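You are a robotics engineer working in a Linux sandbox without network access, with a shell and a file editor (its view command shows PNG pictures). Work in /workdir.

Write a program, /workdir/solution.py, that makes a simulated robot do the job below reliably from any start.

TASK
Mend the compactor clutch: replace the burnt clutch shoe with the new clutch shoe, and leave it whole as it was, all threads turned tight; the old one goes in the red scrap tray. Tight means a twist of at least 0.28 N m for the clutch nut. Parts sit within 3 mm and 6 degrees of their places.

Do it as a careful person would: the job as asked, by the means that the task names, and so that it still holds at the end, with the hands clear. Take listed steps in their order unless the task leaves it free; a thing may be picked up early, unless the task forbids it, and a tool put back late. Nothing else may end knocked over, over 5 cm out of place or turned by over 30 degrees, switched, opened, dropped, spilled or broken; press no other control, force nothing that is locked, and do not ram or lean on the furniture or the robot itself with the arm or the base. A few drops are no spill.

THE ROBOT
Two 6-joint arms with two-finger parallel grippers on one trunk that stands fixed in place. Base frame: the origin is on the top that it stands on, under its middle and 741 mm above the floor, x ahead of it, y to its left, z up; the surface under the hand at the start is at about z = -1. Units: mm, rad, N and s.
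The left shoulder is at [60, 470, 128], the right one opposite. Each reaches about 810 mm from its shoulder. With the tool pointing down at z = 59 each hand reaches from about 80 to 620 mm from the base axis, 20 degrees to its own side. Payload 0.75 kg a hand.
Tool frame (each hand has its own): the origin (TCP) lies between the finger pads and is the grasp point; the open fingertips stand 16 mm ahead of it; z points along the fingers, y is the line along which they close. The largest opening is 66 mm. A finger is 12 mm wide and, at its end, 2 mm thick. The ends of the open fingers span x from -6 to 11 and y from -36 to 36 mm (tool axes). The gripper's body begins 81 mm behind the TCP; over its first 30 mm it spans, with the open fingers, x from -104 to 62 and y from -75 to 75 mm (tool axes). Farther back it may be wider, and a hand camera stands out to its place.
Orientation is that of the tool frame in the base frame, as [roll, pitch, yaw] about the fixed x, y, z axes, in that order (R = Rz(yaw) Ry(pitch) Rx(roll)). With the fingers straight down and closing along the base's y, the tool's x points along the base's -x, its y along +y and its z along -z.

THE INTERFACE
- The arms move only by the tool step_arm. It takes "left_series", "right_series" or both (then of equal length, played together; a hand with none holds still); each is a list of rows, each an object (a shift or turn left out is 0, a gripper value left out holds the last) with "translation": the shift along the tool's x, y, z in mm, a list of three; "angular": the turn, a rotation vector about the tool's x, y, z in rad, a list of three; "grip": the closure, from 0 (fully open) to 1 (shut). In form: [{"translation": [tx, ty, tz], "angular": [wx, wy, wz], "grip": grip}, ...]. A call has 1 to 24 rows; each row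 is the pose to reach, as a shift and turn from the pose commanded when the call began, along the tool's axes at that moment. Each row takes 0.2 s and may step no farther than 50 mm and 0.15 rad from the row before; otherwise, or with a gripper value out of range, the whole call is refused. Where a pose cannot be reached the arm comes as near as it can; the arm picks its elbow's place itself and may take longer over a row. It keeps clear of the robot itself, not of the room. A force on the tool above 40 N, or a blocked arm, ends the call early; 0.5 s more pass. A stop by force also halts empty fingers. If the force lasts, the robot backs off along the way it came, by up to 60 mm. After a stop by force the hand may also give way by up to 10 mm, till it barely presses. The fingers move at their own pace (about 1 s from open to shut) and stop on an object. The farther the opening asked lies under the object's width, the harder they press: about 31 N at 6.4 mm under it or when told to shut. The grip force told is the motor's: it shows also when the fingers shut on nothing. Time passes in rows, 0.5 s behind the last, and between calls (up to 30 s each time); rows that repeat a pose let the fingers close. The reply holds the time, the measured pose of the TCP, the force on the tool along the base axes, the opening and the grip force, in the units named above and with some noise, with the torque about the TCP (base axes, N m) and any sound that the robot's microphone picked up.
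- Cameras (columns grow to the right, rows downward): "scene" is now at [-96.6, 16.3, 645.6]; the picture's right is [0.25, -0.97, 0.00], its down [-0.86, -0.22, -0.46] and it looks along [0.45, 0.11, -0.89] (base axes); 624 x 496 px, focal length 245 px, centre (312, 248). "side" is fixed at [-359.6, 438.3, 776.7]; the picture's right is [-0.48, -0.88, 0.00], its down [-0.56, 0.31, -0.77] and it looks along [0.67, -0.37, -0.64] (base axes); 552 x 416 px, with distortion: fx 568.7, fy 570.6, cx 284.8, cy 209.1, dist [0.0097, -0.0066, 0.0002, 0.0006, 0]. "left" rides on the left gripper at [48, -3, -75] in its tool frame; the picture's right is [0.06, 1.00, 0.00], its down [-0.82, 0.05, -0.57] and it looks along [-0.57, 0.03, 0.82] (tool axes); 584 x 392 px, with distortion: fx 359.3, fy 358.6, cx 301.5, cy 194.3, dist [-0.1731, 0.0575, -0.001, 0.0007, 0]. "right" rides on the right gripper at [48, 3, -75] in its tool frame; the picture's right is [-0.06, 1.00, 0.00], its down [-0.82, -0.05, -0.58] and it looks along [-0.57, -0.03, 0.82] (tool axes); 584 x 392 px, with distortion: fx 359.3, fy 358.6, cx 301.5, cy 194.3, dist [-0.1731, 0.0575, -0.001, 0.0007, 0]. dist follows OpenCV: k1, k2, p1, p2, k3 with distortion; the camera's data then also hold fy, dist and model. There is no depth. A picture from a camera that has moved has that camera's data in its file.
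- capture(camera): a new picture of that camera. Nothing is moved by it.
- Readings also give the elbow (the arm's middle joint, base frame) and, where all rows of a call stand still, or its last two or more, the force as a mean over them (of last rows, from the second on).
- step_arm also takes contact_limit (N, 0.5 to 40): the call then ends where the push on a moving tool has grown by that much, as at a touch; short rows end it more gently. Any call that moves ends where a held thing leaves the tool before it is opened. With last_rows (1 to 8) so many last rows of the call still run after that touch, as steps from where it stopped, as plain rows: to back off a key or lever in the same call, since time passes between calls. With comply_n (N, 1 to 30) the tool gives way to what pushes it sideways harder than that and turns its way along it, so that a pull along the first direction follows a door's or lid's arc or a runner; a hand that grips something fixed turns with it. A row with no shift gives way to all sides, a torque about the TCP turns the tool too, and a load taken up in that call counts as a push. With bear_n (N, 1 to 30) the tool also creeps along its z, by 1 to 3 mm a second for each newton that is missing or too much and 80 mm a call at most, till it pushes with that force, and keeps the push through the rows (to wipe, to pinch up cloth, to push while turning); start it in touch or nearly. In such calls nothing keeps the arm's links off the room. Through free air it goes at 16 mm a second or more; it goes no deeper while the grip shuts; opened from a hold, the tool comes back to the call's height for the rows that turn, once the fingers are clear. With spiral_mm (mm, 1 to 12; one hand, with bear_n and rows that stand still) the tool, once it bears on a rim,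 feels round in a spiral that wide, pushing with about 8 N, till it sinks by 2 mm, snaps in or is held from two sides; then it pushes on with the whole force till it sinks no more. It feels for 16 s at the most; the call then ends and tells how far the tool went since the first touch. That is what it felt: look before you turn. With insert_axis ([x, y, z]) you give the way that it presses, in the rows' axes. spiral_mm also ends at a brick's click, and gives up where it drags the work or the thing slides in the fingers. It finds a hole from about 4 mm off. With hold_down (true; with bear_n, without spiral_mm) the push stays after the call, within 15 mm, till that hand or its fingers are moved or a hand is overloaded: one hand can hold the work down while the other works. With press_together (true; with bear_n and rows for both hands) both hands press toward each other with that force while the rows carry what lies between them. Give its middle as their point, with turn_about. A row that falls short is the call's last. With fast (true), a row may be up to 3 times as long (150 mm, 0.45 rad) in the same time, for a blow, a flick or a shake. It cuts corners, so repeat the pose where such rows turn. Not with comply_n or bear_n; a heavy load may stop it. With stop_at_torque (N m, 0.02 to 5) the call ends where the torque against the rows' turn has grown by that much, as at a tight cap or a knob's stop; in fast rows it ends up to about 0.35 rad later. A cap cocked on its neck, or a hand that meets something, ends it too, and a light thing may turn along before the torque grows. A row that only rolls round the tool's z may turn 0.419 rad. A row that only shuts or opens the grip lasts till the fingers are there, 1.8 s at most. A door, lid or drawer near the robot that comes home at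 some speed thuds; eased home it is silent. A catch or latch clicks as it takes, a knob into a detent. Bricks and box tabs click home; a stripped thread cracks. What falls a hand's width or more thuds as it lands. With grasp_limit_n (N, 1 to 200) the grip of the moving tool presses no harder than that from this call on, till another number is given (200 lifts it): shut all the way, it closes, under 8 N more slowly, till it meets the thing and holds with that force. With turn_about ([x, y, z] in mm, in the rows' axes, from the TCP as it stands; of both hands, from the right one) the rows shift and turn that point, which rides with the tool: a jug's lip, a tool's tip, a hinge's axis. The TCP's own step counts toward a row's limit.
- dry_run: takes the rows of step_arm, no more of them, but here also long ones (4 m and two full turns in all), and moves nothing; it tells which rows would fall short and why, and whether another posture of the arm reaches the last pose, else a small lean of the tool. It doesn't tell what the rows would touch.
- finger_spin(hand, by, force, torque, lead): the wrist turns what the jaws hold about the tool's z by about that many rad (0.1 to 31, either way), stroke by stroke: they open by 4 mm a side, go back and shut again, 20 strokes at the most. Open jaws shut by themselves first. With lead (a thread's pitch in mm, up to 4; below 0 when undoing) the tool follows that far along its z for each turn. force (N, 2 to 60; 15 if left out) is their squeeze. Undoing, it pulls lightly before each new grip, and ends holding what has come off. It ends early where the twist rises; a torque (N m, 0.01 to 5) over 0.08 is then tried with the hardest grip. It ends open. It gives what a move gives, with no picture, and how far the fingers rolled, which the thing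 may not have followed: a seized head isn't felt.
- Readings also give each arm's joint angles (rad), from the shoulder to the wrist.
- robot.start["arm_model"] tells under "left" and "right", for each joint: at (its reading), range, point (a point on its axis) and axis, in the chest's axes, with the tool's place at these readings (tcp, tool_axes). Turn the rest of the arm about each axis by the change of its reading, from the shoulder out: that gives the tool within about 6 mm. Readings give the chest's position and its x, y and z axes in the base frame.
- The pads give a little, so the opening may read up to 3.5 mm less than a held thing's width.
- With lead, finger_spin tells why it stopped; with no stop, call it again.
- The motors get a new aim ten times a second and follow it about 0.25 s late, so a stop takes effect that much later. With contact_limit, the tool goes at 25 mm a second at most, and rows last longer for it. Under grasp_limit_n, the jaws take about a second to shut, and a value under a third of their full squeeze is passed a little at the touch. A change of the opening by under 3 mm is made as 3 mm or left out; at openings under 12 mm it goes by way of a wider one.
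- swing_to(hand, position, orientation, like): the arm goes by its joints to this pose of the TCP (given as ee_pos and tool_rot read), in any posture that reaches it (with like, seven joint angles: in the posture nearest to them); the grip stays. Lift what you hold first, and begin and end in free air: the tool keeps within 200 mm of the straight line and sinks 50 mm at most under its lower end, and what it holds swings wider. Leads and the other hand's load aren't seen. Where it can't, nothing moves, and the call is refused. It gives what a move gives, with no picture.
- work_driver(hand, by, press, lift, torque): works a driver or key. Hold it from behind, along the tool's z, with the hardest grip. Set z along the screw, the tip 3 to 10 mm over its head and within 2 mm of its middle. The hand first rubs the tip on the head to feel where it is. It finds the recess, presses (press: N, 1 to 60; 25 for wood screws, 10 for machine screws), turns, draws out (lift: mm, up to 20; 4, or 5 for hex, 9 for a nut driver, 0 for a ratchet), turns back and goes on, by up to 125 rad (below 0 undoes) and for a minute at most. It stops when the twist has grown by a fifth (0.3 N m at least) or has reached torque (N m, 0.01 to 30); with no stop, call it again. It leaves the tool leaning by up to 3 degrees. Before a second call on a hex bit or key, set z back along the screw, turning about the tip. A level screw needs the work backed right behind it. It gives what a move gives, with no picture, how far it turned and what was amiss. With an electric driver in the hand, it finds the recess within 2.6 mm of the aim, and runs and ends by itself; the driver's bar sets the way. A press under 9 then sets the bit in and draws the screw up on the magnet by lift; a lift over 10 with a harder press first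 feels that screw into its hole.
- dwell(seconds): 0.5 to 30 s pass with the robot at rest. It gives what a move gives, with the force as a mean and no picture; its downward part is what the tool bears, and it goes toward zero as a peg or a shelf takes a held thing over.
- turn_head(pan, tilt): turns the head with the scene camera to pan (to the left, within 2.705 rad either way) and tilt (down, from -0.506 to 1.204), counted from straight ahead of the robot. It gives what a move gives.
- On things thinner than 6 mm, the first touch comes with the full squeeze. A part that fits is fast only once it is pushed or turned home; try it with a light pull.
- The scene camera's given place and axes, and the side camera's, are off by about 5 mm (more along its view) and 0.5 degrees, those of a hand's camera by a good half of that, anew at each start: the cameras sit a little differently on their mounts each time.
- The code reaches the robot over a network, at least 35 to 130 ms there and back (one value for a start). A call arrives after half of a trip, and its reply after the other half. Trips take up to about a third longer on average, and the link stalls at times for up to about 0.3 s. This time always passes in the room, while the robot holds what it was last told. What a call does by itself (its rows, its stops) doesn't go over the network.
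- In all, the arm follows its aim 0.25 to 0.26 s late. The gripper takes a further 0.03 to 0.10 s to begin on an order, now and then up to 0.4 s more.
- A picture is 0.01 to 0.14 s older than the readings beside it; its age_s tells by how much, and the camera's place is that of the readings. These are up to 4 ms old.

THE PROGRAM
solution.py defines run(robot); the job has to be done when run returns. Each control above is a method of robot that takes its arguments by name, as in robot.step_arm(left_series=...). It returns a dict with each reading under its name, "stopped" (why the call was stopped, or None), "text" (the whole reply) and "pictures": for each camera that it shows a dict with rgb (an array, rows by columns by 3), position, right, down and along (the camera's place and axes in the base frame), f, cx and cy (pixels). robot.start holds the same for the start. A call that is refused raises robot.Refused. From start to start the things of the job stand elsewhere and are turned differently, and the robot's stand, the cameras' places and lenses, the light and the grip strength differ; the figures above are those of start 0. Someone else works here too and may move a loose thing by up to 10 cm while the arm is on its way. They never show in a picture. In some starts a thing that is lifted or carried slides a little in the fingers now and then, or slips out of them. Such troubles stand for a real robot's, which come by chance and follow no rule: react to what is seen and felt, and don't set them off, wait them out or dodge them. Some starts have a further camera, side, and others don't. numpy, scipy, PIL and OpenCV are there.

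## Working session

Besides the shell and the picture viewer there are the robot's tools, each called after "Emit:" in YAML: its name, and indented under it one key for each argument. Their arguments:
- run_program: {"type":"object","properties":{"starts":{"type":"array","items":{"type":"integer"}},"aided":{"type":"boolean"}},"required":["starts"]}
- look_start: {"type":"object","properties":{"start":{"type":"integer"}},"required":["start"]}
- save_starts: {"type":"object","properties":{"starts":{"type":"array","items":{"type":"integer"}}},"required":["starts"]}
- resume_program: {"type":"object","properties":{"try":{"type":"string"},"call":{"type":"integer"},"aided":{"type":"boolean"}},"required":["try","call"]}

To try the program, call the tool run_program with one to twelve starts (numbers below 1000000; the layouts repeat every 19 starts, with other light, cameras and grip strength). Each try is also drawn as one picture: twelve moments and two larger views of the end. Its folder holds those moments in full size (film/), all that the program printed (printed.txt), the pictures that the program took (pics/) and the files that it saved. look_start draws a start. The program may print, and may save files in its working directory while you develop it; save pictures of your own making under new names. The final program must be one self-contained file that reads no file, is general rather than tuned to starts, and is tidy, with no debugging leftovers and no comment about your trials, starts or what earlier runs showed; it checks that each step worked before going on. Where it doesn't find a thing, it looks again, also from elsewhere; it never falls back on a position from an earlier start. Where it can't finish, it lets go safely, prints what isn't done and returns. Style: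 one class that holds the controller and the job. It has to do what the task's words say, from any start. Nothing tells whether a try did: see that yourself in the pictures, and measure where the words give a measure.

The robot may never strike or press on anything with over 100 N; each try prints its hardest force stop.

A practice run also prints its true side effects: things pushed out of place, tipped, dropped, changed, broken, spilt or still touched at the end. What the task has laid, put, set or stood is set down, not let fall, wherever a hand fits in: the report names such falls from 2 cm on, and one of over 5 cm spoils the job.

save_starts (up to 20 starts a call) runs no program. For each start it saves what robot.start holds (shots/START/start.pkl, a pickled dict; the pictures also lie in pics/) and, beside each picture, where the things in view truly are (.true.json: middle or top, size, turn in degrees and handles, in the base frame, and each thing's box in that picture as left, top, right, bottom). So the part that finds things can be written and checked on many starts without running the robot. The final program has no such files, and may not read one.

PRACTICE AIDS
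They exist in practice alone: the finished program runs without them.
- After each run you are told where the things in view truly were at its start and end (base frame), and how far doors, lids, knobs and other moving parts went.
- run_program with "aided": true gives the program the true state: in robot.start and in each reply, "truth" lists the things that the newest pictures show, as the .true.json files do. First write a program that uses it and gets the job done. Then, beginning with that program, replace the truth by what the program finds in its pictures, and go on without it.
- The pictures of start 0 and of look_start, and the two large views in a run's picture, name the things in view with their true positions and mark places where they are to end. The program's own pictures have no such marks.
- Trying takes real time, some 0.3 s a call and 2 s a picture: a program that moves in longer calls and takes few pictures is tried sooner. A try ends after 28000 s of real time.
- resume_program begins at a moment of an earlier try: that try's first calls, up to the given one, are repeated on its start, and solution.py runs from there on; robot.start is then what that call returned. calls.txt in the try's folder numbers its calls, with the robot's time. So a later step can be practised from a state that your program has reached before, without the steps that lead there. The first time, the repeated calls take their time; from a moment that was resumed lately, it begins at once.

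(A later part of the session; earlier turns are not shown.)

```bash
cd /workdir && cat src/e_look.py
```

```text
    # ------------------------------------------------------------ looking

    def capture(self, camera):
        return view_of(self.robot.capture(camera=camera)["pictures"][camera])

    def overview(self):
        view = self.capture("scene")
        view.camera[:3, 3] += self.scene_shift
        return view

    def look(self, arm):
        """A new picture of the arm's camera, with the camera's true pose."""
        view = self.capture(arm.name)
        q = backward(arm, view.camera @ inverse(arm.read_mount), arm.q)
        view.q = q if q is not None and np.abs(q - arm.q).max() < 0.02 else arm.q
        if arm.mount_fit is None:
            self.find_mount(arm, view)
        view.camera = forward(arm, view.q + arm.offset)[0] @ arm.mount
        mask_fingers(view, arm.mount, arm.gap)
        return view

    def look_at(self, place, distances, turns=(0, 0.7, -0.7, 1.4, -1.4, 2.1, -2.1), arms=None):
        """Take a picture of a place from the best free pose that wasn't used of late, or give None."""
        options, solids = [], self.solids()
        screens = solids[apart(solids, place) > solids[:, 2] + 1]
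        for arm, turn, lean, distance in product(arms or self.ready_arms, turns, (0, 0.3, 0.55), distances):
            T = downward(place, self.bearing(arm, place) + turn) @ pose(turn=(0, -lean, 0))
            T = T @ pose(-apply(arm.mount, UP * distance))
            if T[0, 3] > -60 and self.headroom(apply(T, hand_points(OPEN)), solids, 0) > 10:
                eye = (T @ arm.mount)[:3, 3]
                cost = 4 * lean + 6 * distance / distances[0] + 5 * hidden(place + grid(20, 20), eye, screens).mean()
                cost += 3 * (arm is not self.arm) + 4 * any(apart(eye, old) < 0.3 * distance for old in self.eyes)
                options.append((self.strain(arm, T) + cost, arm, T))
        cost, arm, T = min(options, key=lambda option: option[0], default=(np.inf, None, None))
        if cost == np.inf:
            return None
        self.eyes = self.eyes[-2:] + [(T @ arm.mount)[:3, 3]]
        try:
            self.travel(arm, T)
        except Trouble:
            return None
        if arm.gap < OPEN - 4:
            self.set_fingers(arm, OPEN)
        return self.look(arm)

    def best_fit(self, view, model, guesses, spread, reaches=(7, 5, 3, 2), pivot=(0, 0, 0)):
        """The best of the fits from several guesses (poses in the camera's frame); the first is the likeliest."""
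        fits = [fit_edges(view, model, guess, spread, reaches, pivot) for guess in guesses]
        return max(fits, key=lambda fit: fit.count * fit.support * (LIKELIER if fit is fits[0] else 1))

    # ------------------------------------------------------------ calibration

    def find_mount(self, arm, view):
        """Measure how the camera sits on the hand from the outlines of the fingers."""
        fingers = finger_edges(arm.gap)
        guesses = scan_edges(view, fingers, inverse(arm.read_mount), grid(9, 0.75, np.arange(-8, 8.1, 2)))
        fit = self.best_fit(view, fingers, guesses, [3] * 3 + [0.007] * 3, (9, 6, 4, 3, 2))
        if fit.support > 0.7:
            arm.mount_fit, arm.mount = fit, inverse(fit.seen)

    def sight_clutch(self, arm, view, radius):
        """Find the whole clutch in a picture, within a radius of where it is thought to be."""
        model, shifts = stack_model(), grid(radius, max(1.0, radius / 24), np.arange(-3, 4) * radius / 12)
        guesses = scan_edges(view, model, inverse(view.camera) @ self.clutch, shifts)
        if not self.sightings:
            guesses = [guesses[0] @ upright((0, 0, 0), yaw) for yaw in np.radians(np.arange(0, 180, 6))]
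        spread = [4] * 3 + [0.06 if radius > 20 else 0.02] * 3
        fit = self.best_fit(view, model, guesses, spread, (9, 7, 5, 3, 2, 2), UP * 80)
        if fit.support < 0.65 or fit.count < 100 or arm.mount_fit is None:
            return False
        if not self.sightings:
            self.clutch_guess = upright(self.clutch[:3, 3], yaw_of(view.camera @ fit.seen))
        doubt = fit.doubt + np.diag([0.3] * 3 + [0.0015] * 3) ** 2
        self.sightings.append(SimpleNamespace(arm=arm, q=view.q, seen=fit.seen,
                                              weight=np.linalg.inv(np.linalg.cholesky(doubt))))
        return True

    def fit_arms(self):
        """Fit the joints' offsets, the cameras' mounts and the clutch's place to all sightings of it."""
        arms = [arm for arm in self.arms if any(s.arm is arm for s in self.sightings)]
        pivot = pose(UP * 80)
        mount_floor = np.diag([0.1] * 3 + [0.001] * 3) ** 2
        mount_roots = [np.linalg.cholesky(arm.mount_fit.doubt + mount_floor) for arm in arms]

        def unpack(x):
            clutch = self.clutch_guess @ upright(x[:3] * [10, 10, 8], 0.1 * x[3])
            blocks = x[4:].reshape(-1, 2, 6)
            mounts = [root @ block[1] for root, block in zip(mount_roots, blocks)]
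            return clutch, {arm.name: (block[0] * JOINT_DOUBT, inverse(arm.mount_fit.seen @ pose(m[:3], m[3:])))
                            for arm, block, m in zip(arms, blocks, mounts)}

        def misses(x):
            clutch, state = unpack(x)
            terms = [x]
            for s in self.sightings:
                offset, mount = state[s.arm.name]
                found = forward(s.arm, s.q + offset)[0] @ mount @ s.seen
                terms.append(s.weight @ twist_of(inverse(clutch @ pivot) @ found @ pivot))
            return np.concatenate(terms)

        result = least_squares(misses, np.zeros(4 + 12 * len(arms)), loss="soft_l1", f_scale=2.5, max_nfev=15)
        clutch, state = unpack(result.x)
        self.place_clutch(clutch)
        for arm in arms:
            arm.offset, arm.mount = state[arm.name]

    def place_clutch(self, T):
        self.clutch = T
        for part in self.stack:
            part.pose = T @ part.seat

    def calibrate(self, arm):
        """Look at the whole clutch from several sides, and learn the arm's errors from that."""
        count = 0
        for turn, distance in ((0, 290), (0, 210), (-0.6, 200), (-1.3, 200), (1.3, 200), (0.6, 200)):
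            view = self.look_at(apply(self.clutch, UP * 85), [distance if count else 290], [turn], [arm])
            if view and self.sight_clutch(arm, view, (55, 14, 10, 6)[min(count, 3)]):
                self.fit_arms()
                count += 1
        arm.calibrated = count > 0

    # ------------------------------------------------------------ finding things

    def survey(self):
        """Get the arms out of the way, find the clutch, calibrate on it and map the table."""
        for arm in self.arms:
            self.withdraw(arm)
        for pan in (0.0, 0.4, -0.4):
            self.call("turn_head", pan=pan, tilt=1.1)
            view = self.overview()
            kinds = kinds_at(view, 93)
            score = (share_around(kinds.red, 19, 31) * share_around(kinds.dark, 36, 50)
                     * share_around(~kinds.red, 40, 70) ** 3 * share_around(kinds.bare, 100, 130))
            for cell in peaks(score, 15, 0.02, 2):
                self.place_clutch(upright((*PLAN[cell], 0)))
                near, far = sorted(self.arms, key=lambda arm: apart(arm.shoulder, PLAN[cell]))
                self.calibrate(near)
                if near.calibrated:
                    self.calibrate(far)
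                    self.scene_shift = self.clutch[:3, 3] - [*PLAN[cell], 0]
                    view.camera[:3, 3] += self.scene_shift
                    return self.map_table(view)
                self.withdraw(near)
        raise Trouble("the clutch was not found")

    def map_table(self, view):
        """Find the tray and the new shoe, and note how high all else may be."""
        self.find_tray(view)
        guesses = self.spot_new_shoe(view)
        self.fresh.pose = upright(guesses[0]) if guesses else None
        patches = cv2.connectedComponents(cv2.medianBlur(np.uint8(kinds_at(view, self.table).bare), 5))[1]
        other = patches != np.bincount(patches[patches > 0]).argmax()
        heights = relief(self.unexplained(view, other, 24), view.camera[:3, 3] - UP * self.table)
        self.ground = np.maximum(maximum_filter(heights, 5), maximum_filter(heights, 15) - 70)
        for guess in guesses:                       # these places are always to count as changed
            pixel = project(view, apply(inverse(view.camera), guess))
            cv2.circle(view.smooth, pixel.astype(int).tolist(), 16, (0, 0, 0), -1)
        self.first_overview = view

    def unexplained(self, view, mask, margin, without=None):
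        """The cells of a mask that show nothing of the job's things, within a margin."""
        cells, rest = np.c_[PLAN[mask], np.full(mask.sum(), self.table)], mask.copy()
        solids = self.solids(without, trunk=False)
        known = self.surface(cells, solids, margin + 4) > self.table
        rest[mask] = ~(known | hidden(cells, view.camera[:3, 3], solids + [0, 0, margin - 4, 0, 0]))
        return rest

    def strays(self, part, change):
        """Places where the table has changed and no other part is."""
        changed, shown = colours_at(change, PLAN, self.table)
        changed = self.unexplained(change, shown & (changed > 0.5) & (self.ground < 100), 8, part)
        cells = peaks(share_around(changed, 0, part.radius + 4), int(9 + part.radius / CELL), 0.15, 8)
        places, eye = [np.r_[PLAN[cell], self.table] for cell in cells], change.camera[:3, 3]
        return [place + (eye - place) * part.height / 2 / (eye - place)[2] for place in places]

    def spot_new_shoe(self, view):
        """Places where something small and yellow lies on the bare table."""
        kinds = kinds_at(view, self.table + 15)
        score = share_around(kinds.yellow, 0, 30) * share_around(kinds.bare, 48, 64) ** 2
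        return [np.r_[PLAN[cell], self.table] for cell in peaks(score, 15, 0.015, 3)]

    def find_tray(self, view):
        """Lay the tray's outline over as much red and as little bare table as can be."""
        kinds = kinds_at(view, self.table + 0.65 * TRAY_RIM)
        evidence = np.float32(kinds.red) - kinds.bare
        span = np.arange(-26, 27) * CELL
        around = np.dstack(np.meshgrid(span, span))
        yaws = np.radians(np.arange(0, 180, 5))
        kernels = [np.float32(within(upright((0, 0, 0), yaw), TRAY_HALF + 6, around)) for yaw in yaws]
        scores = np.array([cv2.filter2D(evidence, -1, kernel / kernel.sum()) for kernel in kernels])
        turn, *cell = np.unravel_index(scores.argmax(), scores.shape)
        if scores.max() > 0.35:
            self.tray = upright((*PLAN[tuple(cell)], self.table), yaws[turn])
        return scores.max() > 0.35

    def find_burnt_shoe(self):
        """Measure the seats of the three shoes, and tell the burnt one by its dark top."""
        model = hub_model()
        top = np.array([(x, y, 20) for x in (-8, -4, 0, 4) for y in (-23, -6, 0, 6, 23)], float)
        for turn in (0, 1.2, -1.2, 0.6, -0.6):
            view = self.look_at(apply(self.clutch, UP * 70), [215], [turn])
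            if view is None:
                continue
            seen = inverse(view.camera) @ self.clutch
            guesses = [seen @ upright((0, 0, 0), yaw) for yaw in np.radians(np.arange(0, 120, 5))]
            fit = self.best_fit(view, model, guesses, [0.7] * 3 + [0.004, 0.004, 0.05])
            hub = upright((0, 0, 0), yaw_of(inverse(seen) @ fit.seen))
            seats = [hub @ shoe_seat(number) for number in range(3)]
            lights = []
            for seat in seats:
                points = apply(self.clutch @ seat, top)
                colours, shown = colours_at(view, points, points[0, 2])
                shown &= ~hidden(points, view.camera[:3, 3], self.solids() + [0, 0, 2, 0, 0])
                lights.append(np.median(colours[shown, :2]) if shown.sum() > 3 else np.nan)
            order = np.argsort(lights)
            if fit.support > 0.6 and lights[order[0]] < 0.75 * lights[order[1]]:
                for shoe, number in zip([self.burnt] + self.sound, order):
                    shoe.seat, shoe.pose = seats[number], self.clutch @ seats[number]
                self.fresh.seat = self.burnt.seat
                return
        raise Trouble("the burnt shoe could not be told from the others")

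    def measure(self, view, part, guesses, spread):
        """Fit the part to a picture, beginning at guesses of its pose. From a grade of 1 on it is seen."""
        screens = self.solids(part)
        model = varied(part.model, screens=screens[apart(screens, guesses[0][:3, 3]) < 150])
        guesses = [inverse(view.camera) @ T for T in guesses]
        wide = part.radius > 25 and (guesses[0][2, 3] < 125 or min(spread[3:]) > 0.1)
        reaches = (13, 9, 6, 4, 3, 2) if wide else (7, 5, 3, 2)
        fit = self.best_fit(view, model, guesses, spread, reaches, UP * 0.75 * part.height)
        fit.pose = view.camera @ fit.seen
        fit.grade = fit.support / part.clearness if fit.count >= 30 else 0.0
        return fit

    def refit(self, view, part, radius, tilts, rigour=0.85, levels=(0,)):
        """Measure a part that is close to where it is thought to be. Tells whether it is there."""
        shifts = grid(radius, 0.7, levels) @ part.pose[:3, :3]
        found = scan_edges(view, part.model, inverse(view.camera) @ part.pose, shifts)
        guesses = [part.pose] + [view.camera @ T for T in found]
        if len(part.yaws) > 1:
            guesses += [T @ upright((0, 0, 0), turn) for T in guesses[:2] for turn in (part.yaws[1], -part.yaws[1])]
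        fit = self.measure(view, part, guesses, [2, 2, 1.5, *tilts, 0.1])
        if fit.grade >= rigour:
            part.pose = fit.pose
        return fit.grade >= rigour

    def spot(self, view, part, centre, radius, tumbled):
        """The likeliest poses of the part, on the table or on something, about a centre."""
        pixel = np.linalg.norm(view.camera[:3, 3] - centre) / view.focus[0]
        blur = max(EDGE_BLUR, 0.05 * tumbled * part.radius / pixel)
        field = edge_field(view, blur)
        places, solids = grid(radius, 1.5 * blur * pixel) + centre, self.solids(part)
        solids = solids[apart(solids, centre) < radius + 60]
        levels = [np.c_[places[:, :2], self.surface(places, things)] for things in (solids, solids[:0])]
        places, poses = np.unique(np.vstack(levels), axis=0), stances(part, tumbled)
        scores = np.array([edge_scores(view, field, part.model, inverse(view.camera) @ pose(centre) @ T,
                                       (places - centre) @ T[:3, :3]) for T in poses])
        best = {(scores[:, k].argmax(), k) for k in best_places(places, scores.max(0), 7, 3)}
        best |= {(number, scores[number].argmax()) for number in np.argsort(-scores.max(1))[:20 * tumbled]}
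        return [pose(places[k]) @ poses[number] for number, k in best if scores[number, k] > 0.15]

    def search(self, view, part, centre, radius, change=None):
        """The fits of a part about a centre, the best first. Seated is likelier than upright, and that than tumbled.

        A part that has gone astray is sought in every stance, and preferably where the overview has changed.
        """
        flat = self.spot(view, part, centre, radius, False)
        if part.pose is not None and self.where(part) in (TABLE, TRAY) and apart(part.pose[:3, 3], centre) < radius:
            flat.append(upright(part.pose[:3, 3], yaw_of(part.pose)))
        trials = [(T, [3, 3, 1.5, 0.015, 0.015, 0.1], LIKELIER) for T in flat]
        if change:
            trials += [(T, [8, 8, 8, 0.2, 0.2, 0.2], 1) for T in self.spot(view, part, centre, radius, True)]
        fits = [varied(self.measure(view, part, [T], spread), odds=odds) for T, spread, odds in trials]
        for fit in fits if change else []:
            points = apply(fit.pose, part.model.points)
            changed = sample(change.smooth, project(change, apply(inverse(change.camera), points)))
            if np.mean(changed + hidden(points, change.camera[:3, 3], self.solids(part, trunk=False))) < 0.3:
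                fit.grade *= 0.75
        if part.seat is not None and apart((self.clutch @ part.seat)[:3, 3], centre) < radius:
            guesses = [self.clutch @ part.seat @ upright(UP * height, yaw)
                       for height in np.arange(0, part.entry - part.seat[2, 3] + 2, 3)
                       for yaw in ([0] if part.is_shoe else part.yaws)]
            fits.append(varied(self.measure(view, part, guesses, [0.8, 0.8, 2, 0.02, 0.02, 0.1]), odds=LIKELIER ** 2))
        return sorted((fit for fit in fits if self.credible(view, part, fit)),
                      key=lambda fit: (fit.grade < 1, -fit.count * fit.grade * fit.odds))

    def credible(self, view, part, fit):
        """Whether a fit is to no lookalike, rests on something, and shows enough of the part and not just its edge."""
        middle, points = middle_of(part, fit.pose), apply(fit.pose, part.model.points)
        shoes = [shoe for shoe in self.parts if shoe.is_shoe and shoe is not part and shoe.pose is not None]
        twins = [middle_of(shoe, shoe.pose) for shoe in shoes if part.is_shoe]
        twins += list(apply(self.clutch, BOLTS)) if part is self.nut else []
        if any(np.linalg.norm(twin - middle) < 15 for twin in twins):
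            return False
        doubt = 0.025 * fit.seen[2, 3]
        if points[:, 2].min() < self.table - 1.5 * doubt or self.headroom(points, self.solids(part), 1) > doubt:
            return False
        ray = middle - view.camera[:3, 3]
        return (abs(fit.pose[:3, 2] @ ray) > 0.2 * np.linalg.norm(ray)
                and fit.count > 0.35 * len(outline(view, part.model, fit.seen)[0]))

    def sight(self, part, place, change=None):
        """Look at a place from close by. Gives the part's pose if it is clearly seen there, or else None."""
        view = self.look_at(place, (135 + 1.3 * part.radius) * np.array([1, 1.25, 1.5]))
        fits = self.search(view, part, place, 45, change) if view else []
        if not fits or fits[0].grade < 1:
            return None
        found = fits[0].pose
        if part.two_faced:                          # on its edge it has likely turned the lesser way
            likely = np.diag(UP) if part.pose is None or abs(found[2, 2]) > 0.5 else part.pose[:3, :3] * [1, 1, 2]
            found = max(found, turned_over(part, found), key=lambda T: (T[:3, :3] * likely).sum())
        if part is self.fresh and found[2, 2] > 0.5 and countersunk(view, found):
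            return turned_over(part, found)
        return found

    def haunts(self, part, last):
        """Places where a stray part may be, in rounds of widening reach, each with what has changed in the overview."""
        def nearest(places):
            return sorted(places, key=lambda place: apart(place, last))

        about = self.clutch[:3, 3] + [UP * 90, *(75 * heading(angle) + UP * 30 for angle in np.arange(7) * 0.9)]
        afar = np.r_[last[:2], self.table + part.height] + grid(320, 140)
        for places, regions in (([last], []), ([], []), (about, []), ([], afar), ([], [])):
            self.use(None)
            change = difference(self.overview(), self.first_overview)
            for place in nearest([*places, *nearest(self.strays(part, change))[:3]]):
                yield place, change
            for centre in nearest(regions):
                view = self.look_at(centre, [290])
                for fit in self.search(view, part, centre, 110, change)[:2] if view else []:
                    if fit.grade > 0.8:
                        yield middle_of(part, fit.pose), change

    def find(self, part):
        """The part's pose: see that it is where it is thought to be, or else look for it till two sightings agree."""
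        last = self.clutch[:3, 3] if part.pose is None else middle_of(part, part.pose)
        last = np.r_[last[:2], min(last[2], self.surface(last[None], self.solids(part))[0] + part.height / 2)]
        found, known = self.sight(part, last), [part.pose]
        if agree(part, found, part.pose):
            return found
        for place, change in self.haunts(part, last):
            looks, allowed = 0, 2
            while looks < min(allowed, 5):
                found, looks = self.sight(part, place, change), looks + 1
                if any(agree(part, found, T) for T in known):
                    return found
                if found is not None:
                    known.append(found)
                    place, allowed = middle_of(part, found), looks + 3
        raise Lost(f"the {part.name} was not found")

    def where(self, part):
        """Whether a part is in the tray, in its seat or flat on the table clear of the clutch."""
        place = part.pose[:3, 3]
        if self.tray is not None and within(self.tray, TRAY_HALF, place):
            return TRAY if middle_of(part, part.pose)[2] < self.table + TRAY_FLOOR + 18 else None
        if tilt_of(part.pose) > ASKEW:
            return None
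        if part.seat is not None:
            miss = inverse(self.clutch @ part.seat) @ part.pose
            home = self.threaded if part is self.nut else abs(miss[2, 3]) < 2.2
            if home and apart(miss[:3, 3], np.zeros(2)) < 2.5:
                return SEAT
        return TABLE if apart(place, self.clutch[:3, 3]) > 90 + part.radius and place[2] < self.table + 7 else None

    def free_spots(self, part, arms, radius):
        """Clear places on the table that these arms reach, the best first.

        The best one that both arms reach is kept free for passing parts.
        """
        bare = cv2.medianBlur(np.uint8(kinds_at(self.overview(), self.table).bare), 3) > 0
        room = room_in(bare & (self.surface(PLAN, self.solids(part), 3) <= self.table))
        distance = apart(PLAN, self.clutch[:3, 3])
        hemmed = excess(150 - distance) + excess(150 - apart(PLAN, np.zeros(2))) + excess(-PLAN[..., 0])
        hemmed += 0.3 * (excess(110 - room_in(self.ground < 100)) + excess(PLAN[..., 0] - self.clutch[0, 3] - 40))

        def best(radius, arms):
            flaws = hemmed + excess(max(radius + 20, 56) - room)
            flaws += sum(excess(np.abs(apart(PLAN, arm.shoulder) - 395) - 130) for arm in arms)
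            merit = (room > radius + 8) / (distance + 10 * flaws + 1)
            return [np.r_[PLAN[cell], self.table] for cell in peaks(merit, 10, 0, 20)]

        for kept in best(self.burnt.radius, self.arms)[:2 - len(arms)]:
            room = np.minimum(room, apart(PLAN, kept) - 66)
        return best(radius, arms)
```

```bash
cd /workdir && cat src/f_hand.py
```

```text
    # ------------------------------------------------------------ handling

    def on_clutch(self, part, place):
        """Whether a pose of the part is on the shaft or the pins."""
        if part.seat is None or tilt_of(place) > 0.4:
            return False
        seat = (self.clutch @ part.seat)[:3, 3]
        return apart(seat, place[:3, 3]) < 5 and place[2, 3] > seat[2] - 15

    def depth(self, part, place):
        """How far the part has to rise from a pose till it is free."""
        return excess(self.table + part.entry - place[2, 3]) if self.on_clutch(part, place) else 0.0

    def above(self, part, place, height):
        """The part's pose at a height over a place. Deep on its pins a shoe is rocked outward, so that
        the inner finger stays clear of the shaft's end."""
        rock = 0.1 * np.clip((10 - height) / 8, 0, 1) if part.is_shoe and self.on_clutch(part, place) else 0.0
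        pivot = part.holds[0].frame[:3, 3]
        return raised(place, height) @ pose(pivot, (0, rock, 0)) @ pose(-pivot)

    def effort(self, arm, part, place, grip, solids):
        """How awkward it is to take or put the part at a place with a grip."""
        low, high = (self.above(part, place, height) @ grip.pose for height in (0, self.depth(part, place) + 18))
        strain = max(self.strain(arm, T) for T in (low, high, place @ grip.clear))
        if strain == np.inf or self.on_clutch(part, place):
            return strain
        hand = apply(low, hand_points(grip.hold.opening))
        return strain + sum(weight * excess(4 - self.headroom(hand, solids, -10, margin))
                            for weight, margin in ((0.1, 12), (0.6, 4)))

    def places(self, part, target, spot=None):
        """The poses in which the part would be at its target."""
        if target == SEAT:
            return [self.clutch @ part.seat @ upright((0, 0, 0), turn) for turn in part.turns]
        if target == TRAY:
            return [self.tray @ upright(UP * TRAY_FLOOR, turn) for turn in (0, np.pi)]
        middle = middle_of(part, spot)
        return [upright(middle, turn) @ pose(-middle) @ spot for turn in np.arange(12) * np.pi / 6]

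    def choose_spot(self, part, arms, grip):
        """A free spot for these arms, where the first can set the part down with a grip."""
        radius, solids = part.radius + 20 * np.sin(tilt_of(grip.rest)), self.solids(part)
        spots = [pose(place) @ grip.rest for place in self.free_spots(part, arms, radius)]
        efforts = [min(self.effort(arms[0], part, place, grip, solids) for place in self.places(part, TABLE, spot))
                   + 0.25 * rank for rank, spot in enumerate(spots)]
        if min(efforts, default=np.inf) == np.inf:
            raise Trouble(f"there is no room on the table for the {part.name}")
        return spots[np.argmin(efforts)]

    def plan(self, part, target, tried=()):
        """Choose an arm, a grip and where to: the target, or a spot on the table from which it goes on.

        The tool's poses that were tried before count as worse.
        """
        arms, solids = self.ready_arms, self.solids(part)

        def onward(arm, grip):
            if target == TABLE:
                return 0.0
            if tilt_of(grip.rest) > ASKEW or target == SEAT and not grip.plain:
                return np.inf
            return min(self.effort(arm, part, place, grip, solids) for place in self.places(part, target))

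        def cost(arm, grip):
            changes = [np.abs(twist_of(inverse(T) @ part.pose @ grip.pose)) for T in tried]
            tries = sum(change[:3].max() < 12 and change[3:].max() < 0.4 for change in changes)
            return (self.effort(arm, part, part.pose, grip, solids) + grip.cost + min(onward(arm, grip), 6)
                    + 1.5 * tries + apart(arm.shoulder, self.clutch[:3, 3]) / 100)

        grips = grips_on(part, part.pose, self.on_clutch(part, part.pose))
        arm, grip = min(product(arms, grips), key=lambda option: cost(*option), default=(None, None))
        if not arm or cost(arm, grip) == np.inf:
            raise Lost(f"the {part.name} is out of reach")
        if target == TABLE:
            return arm, grip, TABLE, self.choose_spot(part, [arm], grip)
        if onward(arm, grip) < 6:
            return arm, grip, target, None
        plain = [grip for grip in grips_on(part, np.eye(4)) if grip.plain]
        sequel = min(product(arms, plain), key=lambda option: onward(*option))
        if onward(*sequel) == np.inf:
            raise Lost(f"no hand can put the {part.name} {target}")
        return arm, grip, TABLE, self.choose_spot(part, [arm, sequel[0]], grip)

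    def slide(self, arm, place, end, offset=(0, 0, 0)):
        """Move the held part up or down over a place in short steps, so that it never pushes hard.

        Gives the height at which it arrived or stuck.
        """
        part = arm.holding
        height = aim = part.pose[2, 3] - place[2, 3]
        way = np.sign(end - height)
        while way * (end - height) > 1.5:
            trail, push = way * (aim - height), -way * (arm.force[2] + part.weight)
            if trail > 9 or trail > 2 and push > (12 if way > 0 else 6.5 + part.weight):
                break
            before = aim if trail > 0 else height
            aim = before + way * np.clip(way * (end - before), 1.5, 2.5 if push > 4.5 else 5 + way)
            self.follow(arm, [pose(offset) @ self.above(part, place, h) @ inverse(arm.held)
                              for h in np.linspace(before, aim, 4)[1:]], free=False)
            height = part.pose[2, 3] - place[2, 3]
        return height

    def grasp(self, arm, part):
        self.set_fingers(arm, 0)
        if not -3.5 < arm.gap - arm.grip.hold.width < 3:
            raise Trouble(f"the fingers did not close on the {part.name}")

    def let_go(self, arm):
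        """Take the push off the hand, then open it."""
        self.set_load(arm, None)
        self.lean(arm, self.tool(arm))
        self.set_fingers(arm, max(arm.grip.hold.opening, arm.gap + 6))

    def check_held(self, arm):
        """Measure how the part sits in the fingers. Tells whether it is seen there."""
        part, view = arm.holding, self.look(arm)
        pads = self.tool(arm) @ pose((0, 0, FINGERTIP - 2))
        skew = (arm.held @ arm.grip.pose)[2, 1]
        part.pose = pads @ pose(turn=(-skew, 0, 0)) @ inverse(pads) @ part.pose         # the pads set it square
        tilts = (0.1, 0.01) if part.is_shoe else (0.06, 0.06)
        seen = self.refit(view, part, 7, tilts, 0.75, np.arange(-13.5, 3.1, 1.5))
        if seen:
            arm.held = arm.mount @ inverse(view.camera) @ part.pose
        return seen

    def poised(self, part, grip, height):
        """The tool's pose at a height over where it is just clear of the part."""
        way = (part.pose @ (grip.clear - grip.pose))[:3, 3]
        return pose(way + UP * height) @ self.above(part, part.pose, 0) @ grip.pose

    def approach(self, arm, part, grip):
        self.use(arm)
        arm.grip = grip
        self.set_fingers(arm, grip.hold.opening + (0 if self.on_clutch(part, part.pose) else 8))
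        self.travel(arm, self.poised(part, grip, 3))

    def take(self, arm, part, grip):
        """Pick a part up, or draw it off the clutch."""
        self.approach(arm, part, grip)
        on_edge = abs(part.pose[2, 2]) < 0.5        # then it shows too little from between the fingers
        if not on_edge and not self.refit(self.look(arm), part, 6, (0.015, 0.015)) and tilt_of(part.pose) < 0.4:
            raise Trouble(f"the {part.name} is no longer where it was")
        if part is self.nut and self.on_clutch(part, part.pose):
            self.unscrew(arm)
        else:
            goal = self.above(part, part.pose, 0) @ grip.pose
            self.settle(arm, self.poised(part, grip, 0), 0.9)
            self.move(arm, goal, 3)
            self.settle(arm, goal, 1.0)
            self.grasp(arm, part)
            self.set_load(arm, part)
        self.lift(arm)

    def lift(self, arm):
        """Raise the held part till it is free."""
        part = arm.holding
        place = upright(part.pose[:3, 3], yaw_of(part.pose)) if self.on_clutch(part, part.pose) else part.pose
        free = self.depth(part, place) + 8
        for _ in range(3):
            if self.slide(arm, place, free) > free - 4:
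                return
        self.slide(arm, place, -3)
        self.let_go(arm)
        raise Trouble(f"the {part.name} does not come off")

    def put(self, arm, target, spot):
        """Carry the held part to its target, set it down or fit it, and let go."""
        part = arm.holding
        place = self.carry(arm, target, spot)
        if target == TRAY:
            if not self.find_tray(self.overview()):
                raise Trouble("the tray is not seen")
            if apart(self.tray[:3, 3], place[:3, 3]) > 8:
                place = self.carry(arm, target, spot)
        if target == SEAT and part is self.nut:
            self.start_thread(arm, place)
        elif target == SEAT:
            self.insert(arm, place)
        elif self.slide(arm, place, -20) > 7 and arm.grip.plain:
            raise Trouble(f"something is under the {part.name}")
        self.leave(arm, part, place)

    def leave(self, arm, part, place):
        """Let go and draw back. From under a part that is to topple, the lower finger goes along the table."""
        self.let_go(arm)
        T, way = self.tool(arm), (place @ (arm.grip.clear - arm.grip.pose))[:3, 3]
        if tilt_of(place) > ASKEW:
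            room = apply(T, UP * FINGERTIP)[2] - self.table - TIP_ROOM
            self.set_fingers(arm, max(arm.gap, 2 * room / (abs(T[2, 1]) + 1e-3)))
            way = heading(np.arctan2(way[1], way[0])) * (part.radius + 15)
        self.move(arm, pose(way) @ T, 4)

    def present_grip(self, arm):
        """The arm's grip, as the part sits in the fingers now."""
        tool = inverse(arm.held)
        return varied(arm.grip, pose=tool, clear=tool @ inverse(arm.grip.pose) @ arm.grip.clear)

    def carry(self, arm, target, spot):
        """Bring the held part over the handiest of its places, and give that place."""
        part, solids = arm.holding, self.solids(arm.holding)
        grip = self.present_grip(arm)
        place = min(self.places(part, target, spot), key=lambda place: self.effort(arm, part, place, grip, solids))
        hover = raised(place, self.depth(part, place) + (46 if target == TRAY else 17))
        self.travel(arm, hover @ inverse(arm.held))
        if tilt_of(place) > ASKEW or not self.check_held(arm):
            if target == SEAT:
                raise Trouble(f"the {part.name} is not seen in the fingers")
            place = raised(place, 9)                # it may have slid down
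        if not part.is_shoe and tilt_of(place) < 0.01:
            place = upright(place[:3, 3], yaw_of(part.pose))
        return place

    def insert(self, arm, place):
        """Lower the held part over the shaft or the pins; where it sticks, try again a little to the side."""
        part = arm.holding
        height = free = self.depth(part, place)
        for offset in [np.zeros(3)] * 2 + [1.8 * heading(2.4 * k) for k in range(7)]:
            if height > free - 3:
                start = pose(offset) @ self.above(part, place, free + 4) @ inverse(arm.held)
                self.move(arm, start, 3)
                self.settle(arm, start)
            else:
                self.slide(arm, place, height + 4, offset)
            if self.slide(arm, place, -10, offset) > 2:
                self.check_held(arm)
            height = part.pose[2, 3] - place[2, 3]
            if height <= (4 if part.is_shoe else 2):
                return
        raise Trouble(f"the {part.name} does not go home")

    def bring(self, part, target):
        """Get a part to its target and see that it is there; after a mishap, find it and begin anew."""
        reason, tried = "it did not stay", []
        for _ in range(9):
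            try:
                self.free_hand()
                part.pose = self.find(part)
                if self.where(part) == target:
                    return
                arm, grip, stage, spot = self.plan(part, target, tried)
                tried.append(part.pose @ grip.pose)
                self.take(arm, part, grip)
                self.put(arm, stage, spot)
            except Lost:
                raise
            except Trouble as trouble:
                reason = trouble
        raise Trouble(f"the {part.name} is not {target}: {reason}")

    def free_hand(self):
        """After a mishap, set down what the hand still carries, or open the fingers that have lost it."""
        arm = self.arm
        if arm and arm.holding:
            self.lift(arm)
            self.put(arm, TABLE, self.choose_spot(arm.holding, [arm], self.present_grip(arm)))
        elif arm and arm.shut:
            self.let_go(arm)

    # ------------------------------------------------------------ the nut

    def see_nut(self, arm):
        """Measure the nut between the open fingers, and give its yaw."""
        if not self.refit(self.look(arm), self.nut, 1.5, (0.005, 0.005)):
            raise Trouble("the nut is not seen on its thread")
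        return yaw_of(self.nut.pose)

    def grip_nut(self, arm, roll, pad=0.0):
        """With the open fingers about the nut or over it, take it by two flats with the wrist near a roll."""
        nut, axis = self.nut, self.clutch[:3, 3]

        def square_on(roll):
            now = self.tool_yaw(arm, self.tool(arm))
            wanted = now + roll - arm.roll
            yaw = wanted + wrap(yaw_of(nut.pose) + np.pi / 2 - wanted, np.pi / 3)
            return yaw, now - yaw

        turn = square_on(roll)[1]
        if abs(turn) > 0.05:
            self.roll(arm, turn)
        self.see_nut(arm)
        height = max(nut.pose[2, 3], self.table + nut.seat[2, 3]) + TIP_ROOM + FINGERTIP
        goal = downward((*axis[:2], height), square_on(arm.roll)[0]) @ pose((-pad, 0, 0))
        if self.tool(arm)[2, 3] > height + 8:
            self.settle(arm, raised(goal, self.tool(arm)[2, 3] - height), 1.2)
            self.move(arm, goal, 3)
        self.settle(arm, goal, 0.8)
        self.grasp(arm, nut)

    def turn_nut(self, arm, angle, **options):
        """Turn the gripped nut clockwise, following the thread. Gives how far the hand rose beyond that."""
        before, roll = self.tool(arm), arm.roll
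        self.roll(arm, angle, -angle * PITCH / (2 * np.pi), **options)
        turned = arm.roll - roll
        rise = turned * PITCH / (2 * np.pi)
        if not arm.holding:
            self.nut.pose = self.nut.pose @ upright(UP * rise, turned)
        return self.tool(arm)[2, 3] - before[2, 3] - rise

    def comes_up(self, arm):
        """Pull lightly at the gripped nut. Tells whether it follows, being off its thread."""
        low = self.tool(arm)
        self.follow(arm, [raised(low, height) for height in (1.5, 3, 4.5)], free=False)
        return self.tool(arm)[2, 3] > low[2, 3] + 1.8

    def unscrew(self, arm):
        """Undo the nut stroke by stroke under a light pull, till the hand rises with it."""
        nut = self.nut
        for _ in range(14):
            self.grip_nut(arm, 0.55 - ROLL)
            start = self.tool(arm)
            held = inverse(start) @ nut.pose
            self.lean(arm, raised(start, 6))
            gain = self.tool(arm)[2, 3] - start[2, 3] + self.turn_nut(arm, arm.roll - ROLL)
            if nut.pose[2, 3] > self.table + SHAFT_TOP - 3.5 and (gain > 2.5 or self.comes_up(arm)):
                nut.pose, self.threaded = self.tool(arm) @ held, False
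                return self.set_load(arm, nut)
            self.let_go(arm)
        raise Trouble("the nut does not come undone")

    def start_thread(self, arm, place):
        """Set the held nut on the shaft's end and turn it under a light push till it holds against a pull."""
        nut = self.nut
        if apart(arm.held[:3, 3], np.zeros(2)) > 2 or tilt_of(arm.held) < np.pi - 0.12:
            raise Trouble("the nut sits askew in the fingers")
        for offset in [np.zeros(3)] * 2 + [heading(2.1 * k) for k in range(3)]:
            self.roll(arm, arm.roll - ROLL + 0.1)
            top = downward(place[:3, 3] + UP * self.depth(nut, place) + offset, self.tool_yaw(arm, self.tool(arm)))
            top = top @ pose(-arm.held[:3, 3])
            self.move(arm, raised(top, 3), 3)
            self.settle(arm, raised(top, 3), 0.5)
            self.follow(arm, [raised(top, height) for height in (1.5, 0, -1.5, -3, -4)], free=False)
            self.turn_nut(arm, arm.roll + ROLL, step=0.25, stop_at_torque=0.15)
            if self.reading["stopped"]:             # cocked on the thread
                self.turn_nut(arm, arm.roll - ROLL)
            if not self.comes_up(arm):
                self.threaded = True
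                return
            self.move(arm, raised(top, 6), 3)
        raise Trouble("the nut does not take the thread")

    def run_down(self, arm):
        """Turn the nut down till it bears on the washer."""
        for _ in range(14):
            self.grip_nut(arm, ROLL - 0.55)
            self.lean(arm, self.tool(arm))
            self.turn_nut(arm, arm.roll + ROLL, step=0.25, stop_at_torque=0.12)
            bears = self.reading["stopped"]
            self.let_go(arm)
            if bears and self.nut.pose[2, 3] < self.table + self.nut.seat[2, 3] + 2:
                return
        raise Trouble("the nut does not go down")

    def pull_tight(self, arm):
        """Turn the nut till the twist is reached or the jaws give, and then on by a further angle.

        The strokes are slow, so that the nut keeps following jaws that give; the camera tells how far.
        """
        idle, goal = [], None
        for _ in range(8):
            self.roll(arm, 0.03)
            idle.append(arm.twist)
        for _ in range(18):
            self.grip_nut(arm, 0.5, pad=4.6)
            self.lean(arm, self.tool(arm))
            gap, twists = arm.gap, []
            for _ in range(4):
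                self.turn_nut(arm, 0.055, step=0.0025)
                twists.append(arm.twist)
            twist, gave = np.mean(twists[1:]) - np.mean(idle[2:]), arm.gap > gap + 0.7
            self.let_go(arm)
            yaw = self.see_nut(arm)
            if goal is None and (twist >= TIGHT or gave):
                goal = yaw - FURTHER
            if goal is not None and wrap(yaw - goal, np.pi / 3) <= 0:
                return
        if twist < TIGHT:
            raise Trouble(f"the twist rose only to {twist:.2f} N m")

    def tighten(self):
        nut = self.nut
        for tries_left in (2, 1, 0):
            self.bring(nut, SEAT)
            try:
                arm, grip, _, _ = self.plan(nut, SEAT)
                self.approach(arm, nut, grip)
                self.run_down(arm)
                return self.pull_tight(arm)
            except Trouble:
                if not tries_left:
                    raise
```

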